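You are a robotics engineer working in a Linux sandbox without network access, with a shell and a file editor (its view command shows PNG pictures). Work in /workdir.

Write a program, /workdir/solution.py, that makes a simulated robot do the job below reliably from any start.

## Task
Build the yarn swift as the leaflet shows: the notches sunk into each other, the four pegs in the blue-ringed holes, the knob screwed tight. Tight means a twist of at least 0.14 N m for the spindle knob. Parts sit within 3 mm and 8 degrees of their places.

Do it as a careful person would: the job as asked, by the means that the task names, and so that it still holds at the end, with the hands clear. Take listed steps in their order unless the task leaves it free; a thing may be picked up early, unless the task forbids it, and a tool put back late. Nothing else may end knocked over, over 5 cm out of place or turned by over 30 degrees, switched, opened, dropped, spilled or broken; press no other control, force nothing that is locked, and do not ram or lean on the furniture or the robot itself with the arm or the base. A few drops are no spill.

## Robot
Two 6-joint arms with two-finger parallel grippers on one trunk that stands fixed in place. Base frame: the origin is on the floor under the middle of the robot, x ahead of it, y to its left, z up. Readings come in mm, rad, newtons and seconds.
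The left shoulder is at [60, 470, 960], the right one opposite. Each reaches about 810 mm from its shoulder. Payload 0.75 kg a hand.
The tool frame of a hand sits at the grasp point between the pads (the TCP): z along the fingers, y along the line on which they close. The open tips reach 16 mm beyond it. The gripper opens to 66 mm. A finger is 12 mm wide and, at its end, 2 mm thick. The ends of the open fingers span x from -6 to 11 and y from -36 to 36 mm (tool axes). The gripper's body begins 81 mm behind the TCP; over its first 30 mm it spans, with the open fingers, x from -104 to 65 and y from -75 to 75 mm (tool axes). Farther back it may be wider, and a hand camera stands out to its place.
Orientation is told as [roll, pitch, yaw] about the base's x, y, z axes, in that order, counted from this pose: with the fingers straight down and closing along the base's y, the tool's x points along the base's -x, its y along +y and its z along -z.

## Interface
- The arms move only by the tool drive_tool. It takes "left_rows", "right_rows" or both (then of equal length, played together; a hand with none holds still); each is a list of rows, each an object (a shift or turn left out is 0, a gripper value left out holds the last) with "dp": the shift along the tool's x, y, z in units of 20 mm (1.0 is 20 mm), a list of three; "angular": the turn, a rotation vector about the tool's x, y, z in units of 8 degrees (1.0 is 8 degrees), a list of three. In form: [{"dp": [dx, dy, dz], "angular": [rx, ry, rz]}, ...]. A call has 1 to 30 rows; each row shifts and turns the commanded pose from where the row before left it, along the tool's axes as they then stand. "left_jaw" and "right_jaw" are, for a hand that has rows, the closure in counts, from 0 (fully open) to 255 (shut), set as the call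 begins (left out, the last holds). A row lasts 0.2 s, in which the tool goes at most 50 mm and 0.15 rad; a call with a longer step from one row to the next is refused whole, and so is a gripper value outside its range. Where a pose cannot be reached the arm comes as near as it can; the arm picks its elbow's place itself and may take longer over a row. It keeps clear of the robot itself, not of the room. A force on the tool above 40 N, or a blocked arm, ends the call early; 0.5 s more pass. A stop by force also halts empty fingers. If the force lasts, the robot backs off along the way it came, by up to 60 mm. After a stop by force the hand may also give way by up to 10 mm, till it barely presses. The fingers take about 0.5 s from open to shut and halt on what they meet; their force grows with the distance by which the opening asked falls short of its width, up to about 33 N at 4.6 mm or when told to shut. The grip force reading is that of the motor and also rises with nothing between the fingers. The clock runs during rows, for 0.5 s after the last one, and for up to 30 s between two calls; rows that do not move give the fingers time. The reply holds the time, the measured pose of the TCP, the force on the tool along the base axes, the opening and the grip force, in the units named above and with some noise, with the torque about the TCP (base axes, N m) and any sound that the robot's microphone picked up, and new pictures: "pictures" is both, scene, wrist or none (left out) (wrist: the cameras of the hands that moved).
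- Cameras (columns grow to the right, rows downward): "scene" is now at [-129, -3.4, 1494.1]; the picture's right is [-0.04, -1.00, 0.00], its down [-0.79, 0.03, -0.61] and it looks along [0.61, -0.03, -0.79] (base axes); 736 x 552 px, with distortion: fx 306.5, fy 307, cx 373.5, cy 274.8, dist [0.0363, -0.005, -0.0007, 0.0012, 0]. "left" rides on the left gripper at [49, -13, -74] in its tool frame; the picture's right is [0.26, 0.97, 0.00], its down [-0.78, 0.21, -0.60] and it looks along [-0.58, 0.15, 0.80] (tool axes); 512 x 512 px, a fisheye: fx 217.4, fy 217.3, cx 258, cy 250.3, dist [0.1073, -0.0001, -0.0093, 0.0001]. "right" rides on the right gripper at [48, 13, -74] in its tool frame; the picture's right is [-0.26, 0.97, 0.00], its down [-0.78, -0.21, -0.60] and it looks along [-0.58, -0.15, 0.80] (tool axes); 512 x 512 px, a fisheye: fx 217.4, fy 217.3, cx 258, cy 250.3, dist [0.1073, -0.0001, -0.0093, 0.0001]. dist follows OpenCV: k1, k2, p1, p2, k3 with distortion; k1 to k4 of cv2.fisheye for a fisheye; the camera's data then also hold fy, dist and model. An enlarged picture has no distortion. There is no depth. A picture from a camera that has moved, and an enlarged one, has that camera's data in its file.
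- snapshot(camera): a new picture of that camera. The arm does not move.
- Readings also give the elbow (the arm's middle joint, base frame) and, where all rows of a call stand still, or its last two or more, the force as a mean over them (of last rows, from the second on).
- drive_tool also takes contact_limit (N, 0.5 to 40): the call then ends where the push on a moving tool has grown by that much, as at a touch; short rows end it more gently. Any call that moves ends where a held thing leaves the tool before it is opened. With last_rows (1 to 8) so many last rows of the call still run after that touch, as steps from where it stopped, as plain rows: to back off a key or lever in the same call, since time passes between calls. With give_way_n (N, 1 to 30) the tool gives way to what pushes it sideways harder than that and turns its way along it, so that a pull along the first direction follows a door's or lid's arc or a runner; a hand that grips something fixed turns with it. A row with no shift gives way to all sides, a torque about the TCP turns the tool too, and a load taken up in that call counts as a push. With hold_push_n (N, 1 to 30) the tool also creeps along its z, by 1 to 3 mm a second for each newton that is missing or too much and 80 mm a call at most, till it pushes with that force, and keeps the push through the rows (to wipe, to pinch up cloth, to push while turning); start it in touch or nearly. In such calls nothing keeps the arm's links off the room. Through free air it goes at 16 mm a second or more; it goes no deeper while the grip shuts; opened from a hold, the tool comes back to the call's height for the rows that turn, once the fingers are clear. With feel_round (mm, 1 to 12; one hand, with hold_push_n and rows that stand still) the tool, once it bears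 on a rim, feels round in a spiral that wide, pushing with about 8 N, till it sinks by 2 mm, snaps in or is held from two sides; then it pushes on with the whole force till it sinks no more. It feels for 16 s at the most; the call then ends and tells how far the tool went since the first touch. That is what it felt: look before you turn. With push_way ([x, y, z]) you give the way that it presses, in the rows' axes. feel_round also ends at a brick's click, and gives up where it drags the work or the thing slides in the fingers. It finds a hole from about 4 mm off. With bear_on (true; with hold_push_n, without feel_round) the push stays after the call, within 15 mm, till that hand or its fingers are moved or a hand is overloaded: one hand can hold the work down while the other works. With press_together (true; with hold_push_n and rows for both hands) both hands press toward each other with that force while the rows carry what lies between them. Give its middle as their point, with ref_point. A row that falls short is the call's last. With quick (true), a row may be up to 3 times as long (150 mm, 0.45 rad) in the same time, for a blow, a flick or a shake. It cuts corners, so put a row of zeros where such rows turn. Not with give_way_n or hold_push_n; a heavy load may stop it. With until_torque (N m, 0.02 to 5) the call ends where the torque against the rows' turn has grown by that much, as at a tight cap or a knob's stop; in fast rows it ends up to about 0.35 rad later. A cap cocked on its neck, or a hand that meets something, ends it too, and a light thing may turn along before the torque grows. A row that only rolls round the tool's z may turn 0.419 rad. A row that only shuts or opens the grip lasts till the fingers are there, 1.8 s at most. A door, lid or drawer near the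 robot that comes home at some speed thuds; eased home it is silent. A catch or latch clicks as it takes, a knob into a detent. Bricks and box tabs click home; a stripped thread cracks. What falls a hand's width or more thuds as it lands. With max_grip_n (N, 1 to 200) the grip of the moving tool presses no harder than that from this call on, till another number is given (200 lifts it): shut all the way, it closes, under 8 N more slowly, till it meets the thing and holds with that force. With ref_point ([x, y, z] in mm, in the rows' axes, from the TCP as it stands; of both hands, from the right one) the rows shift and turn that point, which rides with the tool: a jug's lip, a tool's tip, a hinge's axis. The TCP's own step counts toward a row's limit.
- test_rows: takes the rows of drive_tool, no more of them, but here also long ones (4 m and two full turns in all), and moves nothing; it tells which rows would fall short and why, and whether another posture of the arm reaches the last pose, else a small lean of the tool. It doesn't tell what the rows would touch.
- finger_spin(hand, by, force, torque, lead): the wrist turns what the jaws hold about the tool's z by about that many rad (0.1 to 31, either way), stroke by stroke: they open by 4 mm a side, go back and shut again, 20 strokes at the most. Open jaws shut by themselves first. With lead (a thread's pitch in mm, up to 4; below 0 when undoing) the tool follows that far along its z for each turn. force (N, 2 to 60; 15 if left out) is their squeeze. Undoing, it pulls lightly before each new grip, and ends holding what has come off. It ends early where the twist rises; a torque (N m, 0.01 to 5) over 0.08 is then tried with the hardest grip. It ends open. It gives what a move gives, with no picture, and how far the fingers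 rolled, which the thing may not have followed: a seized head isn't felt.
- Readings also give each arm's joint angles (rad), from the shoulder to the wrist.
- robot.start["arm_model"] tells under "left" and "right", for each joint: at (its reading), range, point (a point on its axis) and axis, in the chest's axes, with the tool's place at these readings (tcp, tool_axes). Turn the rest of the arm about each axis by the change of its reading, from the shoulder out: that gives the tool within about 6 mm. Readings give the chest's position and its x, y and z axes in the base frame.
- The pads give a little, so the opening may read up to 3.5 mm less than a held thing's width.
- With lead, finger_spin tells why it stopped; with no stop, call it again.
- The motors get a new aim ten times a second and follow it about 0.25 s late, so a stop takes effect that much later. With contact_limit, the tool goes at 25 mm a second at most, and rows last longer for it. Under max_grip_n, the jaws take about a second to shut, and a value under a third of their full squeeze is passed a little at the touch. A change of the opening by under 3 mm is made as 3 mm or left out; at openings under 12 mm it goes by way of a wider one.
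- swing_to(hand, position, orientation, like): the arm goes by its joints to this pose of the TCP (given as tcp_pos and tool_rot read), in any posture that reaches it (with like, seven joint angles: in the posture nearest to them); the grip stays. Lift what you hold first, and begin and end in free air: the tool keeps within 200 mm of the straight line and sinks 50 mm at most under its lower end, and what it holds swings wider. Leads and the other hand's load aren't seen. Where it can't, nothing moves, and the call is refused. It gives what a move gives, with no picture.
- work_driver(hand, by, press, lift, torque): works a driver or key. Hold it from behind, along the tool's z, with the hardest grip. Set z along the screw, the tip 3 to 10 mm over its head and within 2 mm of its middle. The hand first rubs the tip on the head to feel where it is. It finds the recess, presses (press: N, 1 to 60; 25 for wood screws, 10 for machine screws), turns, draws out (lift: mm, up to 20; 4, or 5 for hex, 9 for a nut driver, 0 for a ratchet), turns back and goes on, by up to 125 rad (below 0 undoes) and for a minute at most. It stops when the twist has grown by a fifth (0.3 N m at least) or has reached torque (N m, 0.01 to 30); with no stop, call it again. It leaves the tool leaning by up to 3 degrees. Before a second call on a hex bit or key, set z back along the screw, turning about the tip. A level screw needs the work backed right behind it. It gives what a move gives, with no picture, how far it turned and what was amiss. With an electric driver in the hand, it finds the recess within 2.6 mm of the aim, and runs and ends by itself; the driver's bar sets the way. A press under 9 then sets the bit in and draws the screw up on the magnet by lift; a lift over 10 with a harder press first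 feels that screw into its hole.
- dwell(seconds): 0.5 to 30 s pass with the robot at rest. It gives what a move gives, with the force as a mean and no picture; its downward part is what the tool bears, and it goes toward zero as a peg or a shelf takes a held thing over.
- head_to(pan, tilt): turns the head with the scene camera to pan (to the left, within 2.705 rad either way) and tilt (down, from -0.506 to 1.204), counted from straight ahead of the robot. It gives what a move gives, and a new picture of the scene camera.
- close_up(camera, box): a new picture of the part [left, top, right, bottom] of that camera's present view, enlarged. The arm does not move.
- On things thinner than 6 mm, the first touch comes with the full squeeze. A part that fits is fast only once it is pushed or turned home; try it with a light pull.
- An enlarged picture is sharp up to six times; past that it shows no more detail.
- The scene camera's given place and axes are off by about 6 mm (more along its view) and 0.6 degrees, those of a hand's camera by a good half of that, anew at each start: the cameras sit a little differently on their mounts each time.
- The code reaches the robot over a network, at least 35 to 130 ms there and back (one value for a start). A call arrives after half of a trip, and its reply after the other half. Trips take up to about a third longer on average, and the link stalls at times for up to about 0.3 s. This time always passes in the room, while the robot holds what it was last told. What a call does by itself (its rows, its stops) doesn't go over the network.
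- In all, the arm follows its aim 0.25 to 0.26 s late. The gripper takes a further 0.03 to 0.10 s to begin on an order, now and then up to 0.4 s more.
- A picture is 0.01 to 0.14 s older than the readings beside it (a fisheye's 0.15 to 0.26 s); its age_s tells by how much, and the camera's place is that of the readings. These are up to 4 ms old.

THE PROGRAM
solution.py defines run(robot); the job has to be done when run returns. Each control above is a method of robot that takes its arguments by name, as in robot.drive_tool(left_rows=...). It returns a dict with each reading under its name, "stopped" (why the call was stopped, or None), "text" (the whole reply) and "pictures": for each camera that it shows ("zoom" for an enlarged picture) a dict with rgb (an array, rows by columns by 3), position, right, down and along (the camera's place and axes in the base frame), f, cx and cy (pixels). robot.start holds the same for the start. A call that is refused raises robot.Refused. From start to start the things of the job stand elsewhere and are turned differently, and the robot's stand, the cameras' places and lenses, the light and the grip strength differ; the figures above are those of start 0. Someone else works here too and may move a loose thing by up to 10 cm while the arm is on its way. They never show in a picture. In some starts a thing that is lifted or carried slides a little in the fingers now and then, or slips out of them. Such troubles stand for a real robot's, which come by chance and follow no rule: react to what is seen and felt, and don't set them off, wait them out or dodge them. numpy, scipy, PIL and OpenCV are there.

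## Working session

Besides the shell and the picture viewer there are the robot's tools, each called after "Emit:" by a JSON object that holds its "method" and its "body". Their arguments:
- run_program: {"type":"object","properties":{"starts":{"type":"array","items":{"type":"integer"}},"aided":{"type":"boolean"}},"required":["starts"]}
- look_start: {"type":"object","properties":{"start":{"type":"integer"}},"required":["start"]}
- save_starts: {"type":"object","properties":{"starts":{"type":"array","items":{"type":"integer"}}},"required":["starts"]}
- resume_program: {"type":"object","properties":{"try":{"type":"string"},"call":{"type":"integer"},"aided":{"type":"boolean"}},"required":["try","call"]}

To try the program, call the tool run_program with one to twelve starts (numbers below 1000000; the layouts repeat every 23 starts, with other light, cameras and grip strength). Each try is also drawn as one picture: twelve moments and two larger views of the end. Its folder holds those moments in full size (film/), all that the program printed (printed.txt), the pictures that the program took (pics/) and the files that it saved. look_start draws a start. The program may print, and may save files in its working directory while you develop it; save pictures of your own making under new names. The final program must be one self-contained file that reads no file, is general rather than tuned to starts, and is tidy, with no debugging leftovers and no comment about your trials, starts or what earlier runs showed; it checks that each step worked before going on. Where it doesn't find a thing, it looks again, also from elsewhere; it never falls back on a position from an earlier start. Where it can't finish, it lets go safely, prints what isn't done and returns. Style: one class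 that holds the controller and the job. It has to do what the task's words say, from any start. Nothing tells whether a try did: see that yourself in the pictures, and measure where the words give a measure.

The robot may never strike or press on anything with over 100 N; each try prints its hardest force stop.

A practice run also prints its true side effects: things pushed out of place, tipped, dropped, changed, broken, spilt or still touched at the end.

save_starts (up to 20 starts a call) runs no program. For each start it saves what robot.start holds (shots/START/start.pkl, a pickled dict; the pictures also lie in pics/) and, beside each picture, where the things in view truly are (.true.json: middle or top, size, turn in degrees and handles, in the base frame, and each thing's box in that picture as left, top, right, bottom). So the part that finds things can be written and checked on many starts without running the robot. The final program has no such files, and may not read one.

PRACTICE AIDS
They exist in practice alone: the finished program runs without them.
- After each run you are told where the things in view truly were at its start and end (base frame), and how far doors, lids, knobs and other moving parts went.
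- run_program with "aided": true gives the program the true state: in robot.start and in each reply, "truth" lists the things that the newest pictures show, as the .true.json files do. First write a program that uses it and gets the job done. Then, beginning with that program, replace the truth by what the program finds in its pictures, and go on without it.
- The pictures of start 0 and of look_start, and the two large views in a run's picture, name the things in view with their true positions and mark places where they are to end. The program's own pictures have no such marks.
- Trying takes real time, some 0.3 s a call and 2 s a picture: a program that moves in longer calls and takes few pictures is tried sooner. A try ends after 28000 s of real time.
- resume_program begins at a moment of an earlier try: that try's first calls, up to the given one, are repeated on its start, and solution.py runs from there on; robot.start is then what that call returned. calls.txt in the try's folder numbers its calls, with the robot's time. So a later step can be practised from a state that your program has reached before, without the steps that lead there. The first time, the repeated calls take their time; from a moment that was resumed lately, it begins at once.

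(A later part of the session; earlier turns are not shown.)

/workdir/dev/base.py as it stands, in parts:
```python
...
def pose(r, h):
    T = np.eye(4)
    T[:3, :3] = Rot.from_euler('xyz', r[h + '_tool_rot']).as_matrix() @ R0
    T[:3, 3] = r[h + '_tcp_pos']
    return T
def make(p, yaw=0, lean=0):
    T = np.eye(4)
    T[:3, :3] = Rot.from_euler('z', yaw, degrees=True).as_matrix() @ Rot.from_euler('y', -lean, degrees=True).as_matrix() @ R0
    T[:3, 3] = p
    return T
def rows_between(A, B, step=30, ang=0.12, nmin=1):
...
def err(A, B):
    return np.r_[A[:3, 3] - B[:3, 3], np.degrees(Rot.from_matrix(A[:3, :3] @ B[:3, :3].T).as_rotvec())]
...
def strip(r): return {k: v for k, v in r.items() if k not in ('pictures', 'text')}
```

View /workdir/pics/m.png

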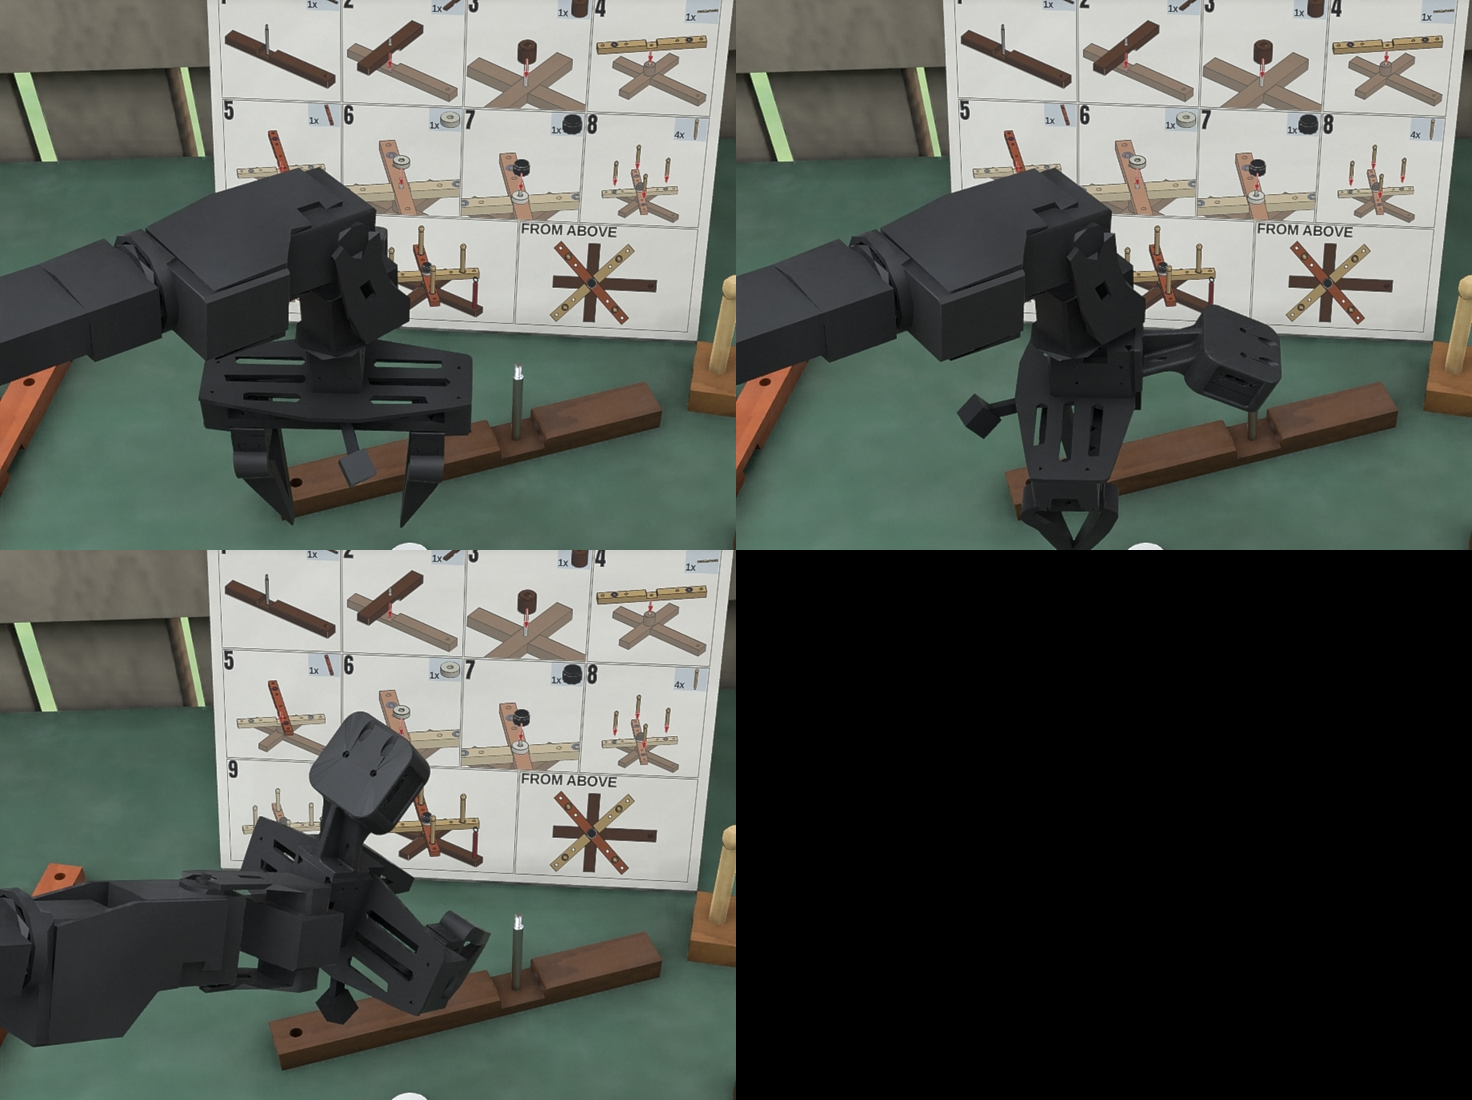

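View /workdir/pics/m2.png

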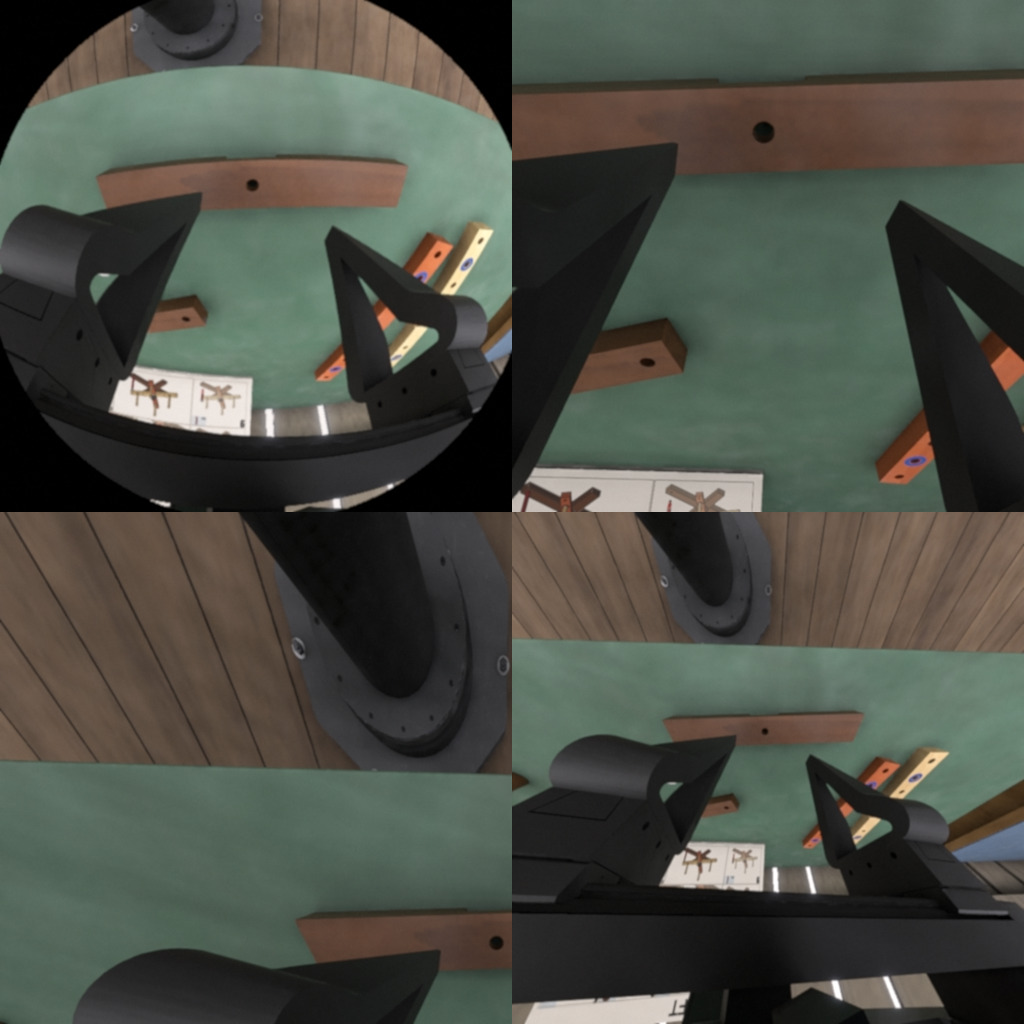

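```bash
cd /workdir; cat dev/base.py > solution.py; cat >> solution.py <<'EOF'
def run(robot):
    S = robot.start
    log=[]; out=open('out.txt','w')
    cmd={h:pose(S,h) for h in('left','right')}; last={}
    def go(h,T,**k):
        r=robot.drive_tool(**{h+'_rows':rows_between(cmd[h],T,40,0.14)+[{}]},**k); cmd[h]=T.copy(); last[h]=r; return r
    def pic(h,tag,box=None):
        p=robot.snapshot(camera=h)['pictures'][h] if box is None else robot.close_up(camera=h,box=box)['pictures']['zoom']
        log.append(dict(cam=h,tag=tag,pic=p,r=strip(last[h]) if h in last else None,cmd=cmd.get(h)))
    go('left',make([200,600,1000],0)); go('right',make([200,-600,1000],0))
    for c in range(4):
        for x in (550,200):
            for h,s in(('left',1),('right',-1)):
                T=make([x,600*s,1000],0); r=go(h,T); print(h,err(pose(r,h),T),file=out)
    r=robot.head_to(pan=0,tilt=0.9)
    log.append(dict(cam='scene',tag='full',pic=r['pictures']['scene']))
    for x0 in (140,290,440):
        pic('scene','tile',[x0,170,x0+170,340])
    truth=r['truth']
    rng=np.random.default_rng(0)
    for h,s in(('left',1),('right',-1)):
        n=0
        while n<14:
            p=np.array([rng.uniform(330,580),s*rng.uniform(0,450),rng.uniform(900,940)])
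            rad=np.degrees(np.arctan2(p[1]-470*s,p[0]-60))
            lean=rng.choice([0,0,0,25,45]); yaw=rad+(rng.uniform(-120,120) if lean==0 else rng.uniform(-30,30))
            T=make(p,yaw,lean)
            if np.linalg.norm(p-200*T[:3,2]-[60,470*s,960])>585: continue
            go(h,make((p+cmd[h][:3,3])/2*[0.8,1,1]+[0,s*50,0],rad,0))
            r=go(h,T); print(h,err(pose(r,h),T),r['stopped'],file=out); pic(h,'grid'); n+=1
        go(h,make([200,600*s,1000],0))
    pickle.dump(dict(log=log,truth=truth,start=strip(S)),open('log.pkl','wb'))
EOF
```

```text
(no output)
```

Emit:
{"method": "run_program", "body": {"starts": [0,3,10], "aided": true}}

```text
start 0: the program ran to its end; ended at 184 s after 108 calls; force stops 0; side effects: none; picture: runs/005_start0/film.png
truly, at the start (base frame, mm): long swift foot middle [569.0, -20.0, 785.0], turned 106.0 degrees; short swift foot middle [376.0, 194.0, 750.0], turned 92.0 degrees; tall spacer middle [464.0, -234.0, 755.0], turned -120.0 degrees; lower swift arm middle [567.0, 456.0, 749.0], turned 180.0 degrees; upper swift arm middle [583.0, 361.0, 749.0], turned -13.0 degrees; nylon washer middle [458.0, 30.0, 745.0], turned 166.0 degrees; skein peg middle [637.0, -230.0, 802.0], turned -104.0 degrees; skein peg middle [626.0, -271.0, 802.0], turned -104.0 degrees; skein peg middle [616.0, -313.0, 802.0], turned -104.0 degrees; skein peg middle [605.0, -355.0, 802.0], turned -104.0 degrees; yarn guide post middle [595.0, -397.0, 810.0], turned -104.0 degrees; spindle knob middle [491.0, -369.0, 751.0], turned -67.0 degrees
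truly, at the end (base frame, mm): long swift foot middle [569.0, -20.0, 785.0], turned 106.0 degrees; short swift foot middle [376.0, 194.0, 750.0], turned 92.0 degrees; tall spacer middle [464.0, -234.0, 755.0], turned -120.0 degrees; lower swift arm middle [567.0, 456.0, 749.0], turned 180.0 degrees; upper swift arm middle [583.0, 361.0, 749.0], turned -13.0 degrees; nylon washer middle [458.0, 30.0, 745.0], turned 166.0 degrees; skein peg middle [637.0, -230.0, 802.0], turned -104.0 degrees; skein peg middle [626.0, -271.0, 802.0], turned -104.0 degrees; skein peg middle [616.0, -313.0, 802.0], turned -104.0 degrees; skein peg middle [605.0, -355.0, 802.0], turned -104.0 degrees; yarn guide post middle [595.0, -397.0, 810.0], turned -104.0 degrees; spindle knob middle [491.0, -369.0, 751.0], turned -67.0 degrees

start 3: the program ran to its end; ended at 187 s after 108 calls; force stops 0; side effects: none; picture: runs/005_start3/film.png
truly, at the start (base frame, mm): long swift foot middle [378.0, 71.0, 785.0], turned -109.0 degrees; short swift foot middle [414.0, 293.0, 750.0], turned -1.0 degrees; tall spacer middle [381.0, -306.0, 755.0], turned -40.0 degrees; lower swift arm middle [461.0, 376.0, 749.0], turned 169.0 degrees; upper swift arm middle [512.0, 553.0, 749.0], turned -178.0 degrees; nylon washer middle [618.0, 38.0, 745.0], turned -12.0 degrees; skein peg middle [485.0, -154.0, 802.0], turned -96.0 degrees; skein peg middle [481.0, -197.0, 802.0], turned -96.0 degrees; skein peg middle [476.0, -239.0, 802.0], turned -96.0 degrees; skein peg middle [471.0, -282.0, 802.0], turned -96.0 degrees; yarn guide post middle [466.0, -325.0, 810.0], turned -96.0 degrees; spindle knob middle [345.0, -371.0, 751.0], turned -32.0 degrees; peg block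 middle [476.0, -239.0, 752.0], turned -96.0 degrees
truly, at the end (base frame, mm): long swift foot middle [378.0, 71.0, 785.0], turned -109.0 degrees; short swift foot middle [414.0, 293.0, 750.0], turned -1.0 degrees; tall spacer middle [381.0, -306.0, 755.0], turned -40.0 degrees; lower swift arm middle [461.0, 376.0, 749.0], turned 169.0 degrees; upper swift arm middle [512.0, 553.0, 749.0], turned -178.0 degrees; nylon washer middle [618.0, 38.0, 745.0], turned -12.0 degrees; skein peg middle [485.0, -154.0, 802.0], turned -96.0 degrees; skein peg middle [481.0, -197.0, 802.0], turned -96.0 degrees; skein peg middle [476.0, -239.0, 802.0], turned -96.0 degrees; skein peg middle [471.0, -282.0, 802.0], turned -96.0 degrees; yarn guide post middle [466.0, -325.0, 810.0], turned -96.0 degrees; spindle knob middle [345.0, -371.0, 751.0], turned -32.0 degrees

start 10: the program ran to its end; ended at 181 s after 108 calls; force stops 0; side effects: none; picture: runs/005_start10/film.png
truly, at the start (base frame, mm): long swift foot middle [497.0, -104.0, 785.0], turned -92.0 degrees; short swift foot middle [378.0, -71.0, 750.0], turned -83.0 degrees; tall spacer middle [574.0, -135.0, 755.0], turned -155.0 degrees; lower swift arm middle [417.0, 396.0, 749.0], turned 24.0 degrees; upper swift arm middle [448.0, 208.0, 749.0], turned -2.0 degrees; nylon washer middle [525.0, -410.0, 745.0], turned -145.0 degrees; skein peg middle [601.0, -286.0, 802.0], turned -90.0 degrees; skein peg middle [601.0, -329.0, 802.0], turned -90.0 degrees; skein peg middle [601.0, -372.0, 802.0], turned -90.0 degrees; skein peg middle [600.0, -415.0, 802.0], turned -90.0 degrees; yarn guide post middle [600.0, -458.0, 810.0], turned -90.0 degrees; spindle knob middle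 [324.0, -295.0, 751.0], turned -129.0 degrees; peg block middle [601.0, -372.0, 752.0], turned -90.0 degrees
truly, at the end (base frame, mm): long swift foot middle [497.0, -104.0, 785.0], turned -92.0 degrees; short swift foot middle [378.0, -71.0, 750.0], turned -83.0 degrees; tall spacer middle [574.0, -135.0, 755.0], turned -155.0 degrees; lower swift arm middle [417.0, 396.0, 749.0], turned 24.0 degrees; upper swift arm middle [448.0, 208.0, 749.0], turned -2.0 degrees; nylon washer middle [525.0, -410.0, 745.0], turned -145.0 degrees; skein peg middle [601.0, -286.0, 802.0], turned -90.0 degrees; skein peg middle [601.0, -329.0, 802.0], turned -90.0 degrees; skein peg middle [601.0, -372.0, 802.0], turned -90.0 degrees; skein peg middle [600.0, -415.0, 802.0], turned -90.0 degrees; yarn guide post middle [600.0, -458.0, 810.0], turned -90.0 degrees; spindle knob middle [324.0, -295.0, 751.0], turned -129.0 degrees
```

```bash
cd /workdir; ls runs; cat runs/005_start0/out.txt
```

```text
002_start0
003_start0
004_start0
005_start0
005_start10
005_start3
left [-2.6  -1.3  -4.2  -1.2   0.29  0.12]
right [-0.3   0.1  -0.7  -0.4   0.29  0.  ]
left [ 0.2  -1.1  -3.5  -1.09 -0.29  0.11]
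right [ 2.3  -1.2   1.2  -0.63 -0.17 -0.17]
left [-2.6  -1.3  -6.3  -1.2   0.23  0.12]
right [-0.1  -0.1   0.4  -0.4   0.29  0.  ]
left [ 2.   -0.1  -1.4  -1.09 -0.29  0.11]
right [ 0.9  -4.4   1.8  -0.57 -0.23 -0.23]
left [-2.6   0.6  -6.4  -1.2   0.23  0.  ]
right [-1.9  -0.5  -1.8  -0.4   0.29  0.12]
left [ 2.   -1.6  -4.1  -1.09 -0.29  0.11]
right [ 1.7  -1.9   0.6  -0.57 -0.23 -0.23]
left [-1.7  -0.6  -5.8  -1.2   0.29  0.  ]
right [-1.4  -1.   -1.2  -0.4   0.29  0.  ]
left [ 2.5   0.1  -4.5  -1.09 -0.29  0.11]
right [ 2.6  -0.4   1.   -0.57 -0.23 -0.23]
left [ 0.36  1.3   1.86 -0.29  0.   -0.01] None
left [-0.89 -0.19 -0.78 -0.37  0.19  0.22] None
left [-2.57 -3.03  0.59 -0.64  0.28  0.07] None
left [-2.11  3.25 -0.43  0.07  0.55  0.07] None
left [-3.33  0.29  2.07 -0.12  0.23 -0.3 ] None
left [-4.4  -1.52  1.15 -0.58  0.07 -0.64] None
left [-3.41 -2.39 -0.02 -0.35  0.81 -0.35] None
left [ 0.63  1.93  0.19 -0.47  0.94  0.2 ] None
left [-1.46 -1.27 -0.06 -0.83  0.19 -0.25] None
left [-0.17  0.46  0.78 -0.75 -0.02  0.4 ] None
left [-5.13  1.57  3.29 -0.05  0.29 -0.38] None
left [-1.61 -0.35 -1.04  0.06  0.91 -0.23] None
left [-2.28  3.19  1.52  0.16  0.34  0.19] None
left [ 2.52  1.83  3.14 -0.14  0.1  -0.16] None
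right [-2.09 -4.23 -0.4  -0.62  0.19 -0.2 ] None
right [-1.57 -3.08 -3.1  -0.68  0.17 -0.41] None
right [-1.06 -4.91 -5.43 -1.31  0.25 -0.38] None
right [-3.29 -2.17 -2.9  -0.94  0.32 -0.5 ] None
right [-1.46 -3.83 -2.99 -0.86  0.37 -0.41] None
right [ -2.4   -3.86 -13.21  -1.66   0.46   0.17] None
right [ 1.31 -2.21 -3.19 -1.27 -0.24 -0.07] None
right [ 2.37 -2.68 -1.31 -1.   -0.32 -0.12] None
right [-0.53 -4.   -3.37 -1.11 -0.02 -0.08] None
right [ 0.   -3.82 -4.61 -1.22  0.07 -0.71] None
right [ 1.48 -2.31  0.23 -1.08 -0.18 -0.33] None
right [ 0.98 -7.1  -4.55 -1.23  0.11  0.21] None
right [-1.83 -6.26 -8.18 -1.67  0.52  0.01] None
right [-1.22 -3.13 -3.12 -0.89 -0.06  0.18] None
```

```bash
cd /workdir; cat > dev/rect.py <<'EOF'
import json,numpy as np,cv2
from PIL import Image
def load(path):
    j=json.load(open(path.replace('.png','.json'))); j['rgb']=np.array(Image.open(path).convert('RGB')); return j
def proj(c,P):
    R=np.array([c['right'],c['down'],c['along']]); X=(P-np.array(c['position']))@R.T
    return np.stack([c['f']*X[...,0]/X[...,2]+c['cx'],c['f']*X[...,1]/X[...,2]+c['cy']],-1)
def rect(c,o,u,v,W,H,s):
    a,b=np.meshgrid((np.arange(int(W*s))+0.5)/s-W/2,(np.arange(int(H*s))+0.5)/s-H/2)
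    uv=proj(c,np.array(o)+a[...,None]*np.array(u)-b[...,None]*np.array(v)).astype('f4')
    im=cv2.remap(c['rgb'],uv[...,0],uv[...,1],cv2.INTER_CUBIC)
    im=np.clip(im*1.3,0,255).astype('u1')
    for x in range(-int(W/2)//10*10,int(W/2)+1,10):
        X=int((x+W/2)*s); cv2.line(im,(X,0),(X,12 if x%50 else 25),(255,255,0),1)
    for y in range(-int(H/2)//10*10,int(H/2)+1,10):
        Y=int((y+H/2)*s); cv2.line(im,(0,Y),(12,Y),(255,255,0),1)
    return im
def d(a): return [np.cos(np.radians(a)),np.sin(np.radians(a)),0]
if __name__=='__main__':
    p='runs/002_start0/pics/'
    a=rect(load(p+'007_zoom.png'),[567,456,758],d(180),d(270),360,60,4)
    b=rect(load(p+'007_zoom.png'),[583,361,758],d(-13),d(77),360,60,4)
    c=rect(load(p+'009_zoom.png'),[569,-20,760],d(-74),d(16),360,80,4)
    e=rect(load(p+'009_zoom.png'),[569,-20,790],d(-74),[0,0,1],360,130,4)
    Image.fromarray(np.vstack([a,b,c,e])).save('pics/m.png')
EOF
python3 dev/rect.py
```

```text
(no output)
```

View /workdir/pics/m.png

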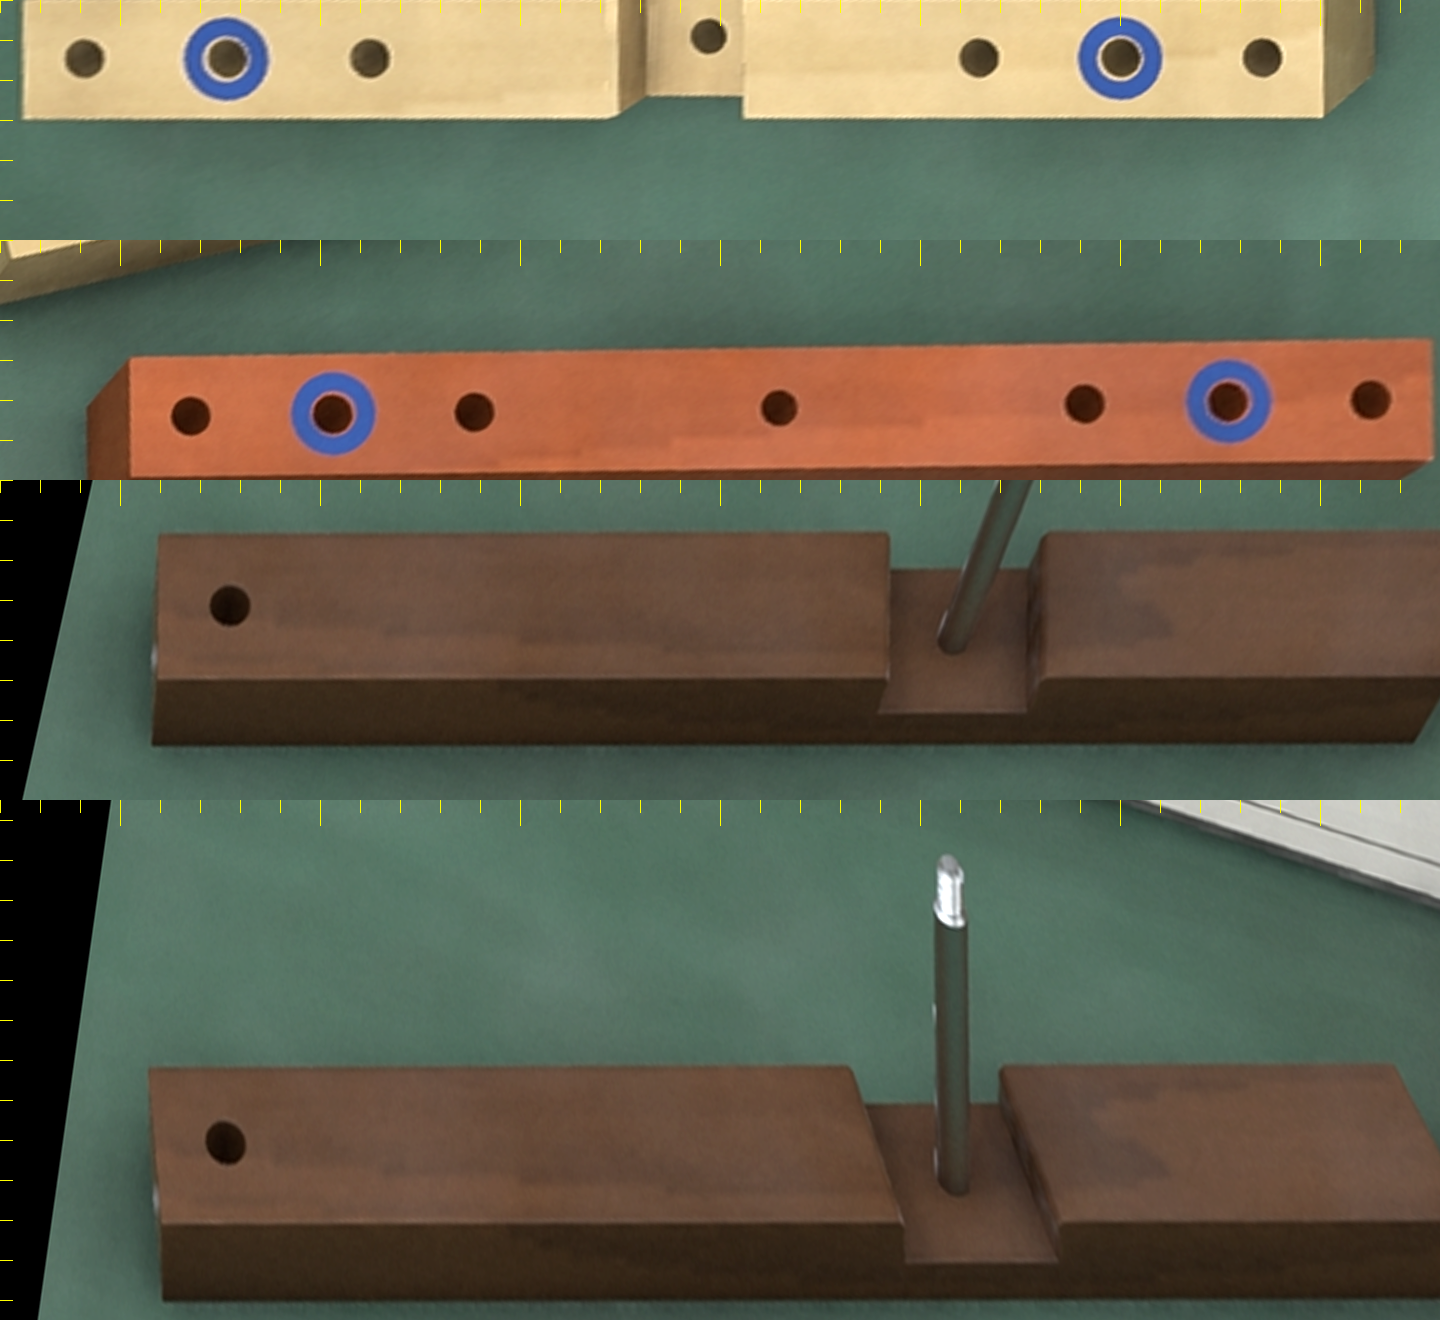

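```bash
cd /workdir; cat > dev/col.py <<'EOF'
import sys; sys.path.insert(0,'dev')
import pickle,numpy as np
from PIL import Image
ims=[]
for s in (0,3,10):
    L=pickle.load(open(f'runs/005_start{s}/log.pkl','rb'))['log']
    g=[l for l in L if l['tag']=='grid']
    ims.append(np.hstack([g[i]['pic']['rgb'] for i in (1,16,20)]))
    print({k:v for k,v in g[0]['pic'].items() if k!='rgb'})
Image.fromarray(np.vstack(ims)).resize((1280,1280)).save('pics/m.png')
EOF
python3 dev/col.py
```

```text
{'position': array([457.3,  84. , 977.4]), 'right': array([-0.7748,  0.6322, -0.0018]), 'down': array([0.5086, 0.6249, 0.5923]), 'along': array([ 0.3756,  0.458 , -0.8057]), 'f': 217.4, 'cx': 258.0, 'cy': 250.3, 'fy': 217.3, 'dist': array([ 1.073e-01, -1.000e-04, -9.300e-03,  1.000e-04]), 'model': 'fisheye', 'age_s': 0.183}
{'position': array([459.4,  81.4, 977.8]), 'right': array([-0.7794,  0.6266, -0.0014]), 'down': array([0.504 , 0.6283, 0.5926]), 'along': array([ 0.3722,  0.4611, -0.8055]), 'f': 217.4, 'cx': 258.0, 'cy': 250.3, 'fy': 217.3, 'dist': array([ 1.073e-01, -1.000e-04, -9.300e-03,  1.000e-04]), 'model': 'fisheye', 'age_s': 0.215}
{'position': array([457.2,  83.4, 975.9]), 'right': array([-7.768e-01,  6.298e-01, -6.000e-04]), 'down': array([0.5063, 0.6251, 0.5941]), 'along': array([ 0.3746,  0.4611, -0.8044]), 'f': 217.4, 'cx': 258.0, 'cy': 250.3, 'fy': 217.3, 'dist': array([ 1.073e-01, -1.000e-04, -9.300e-03,  1.000e-04]), 'model': 'fisheye', 'age_s': 0.213}
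```

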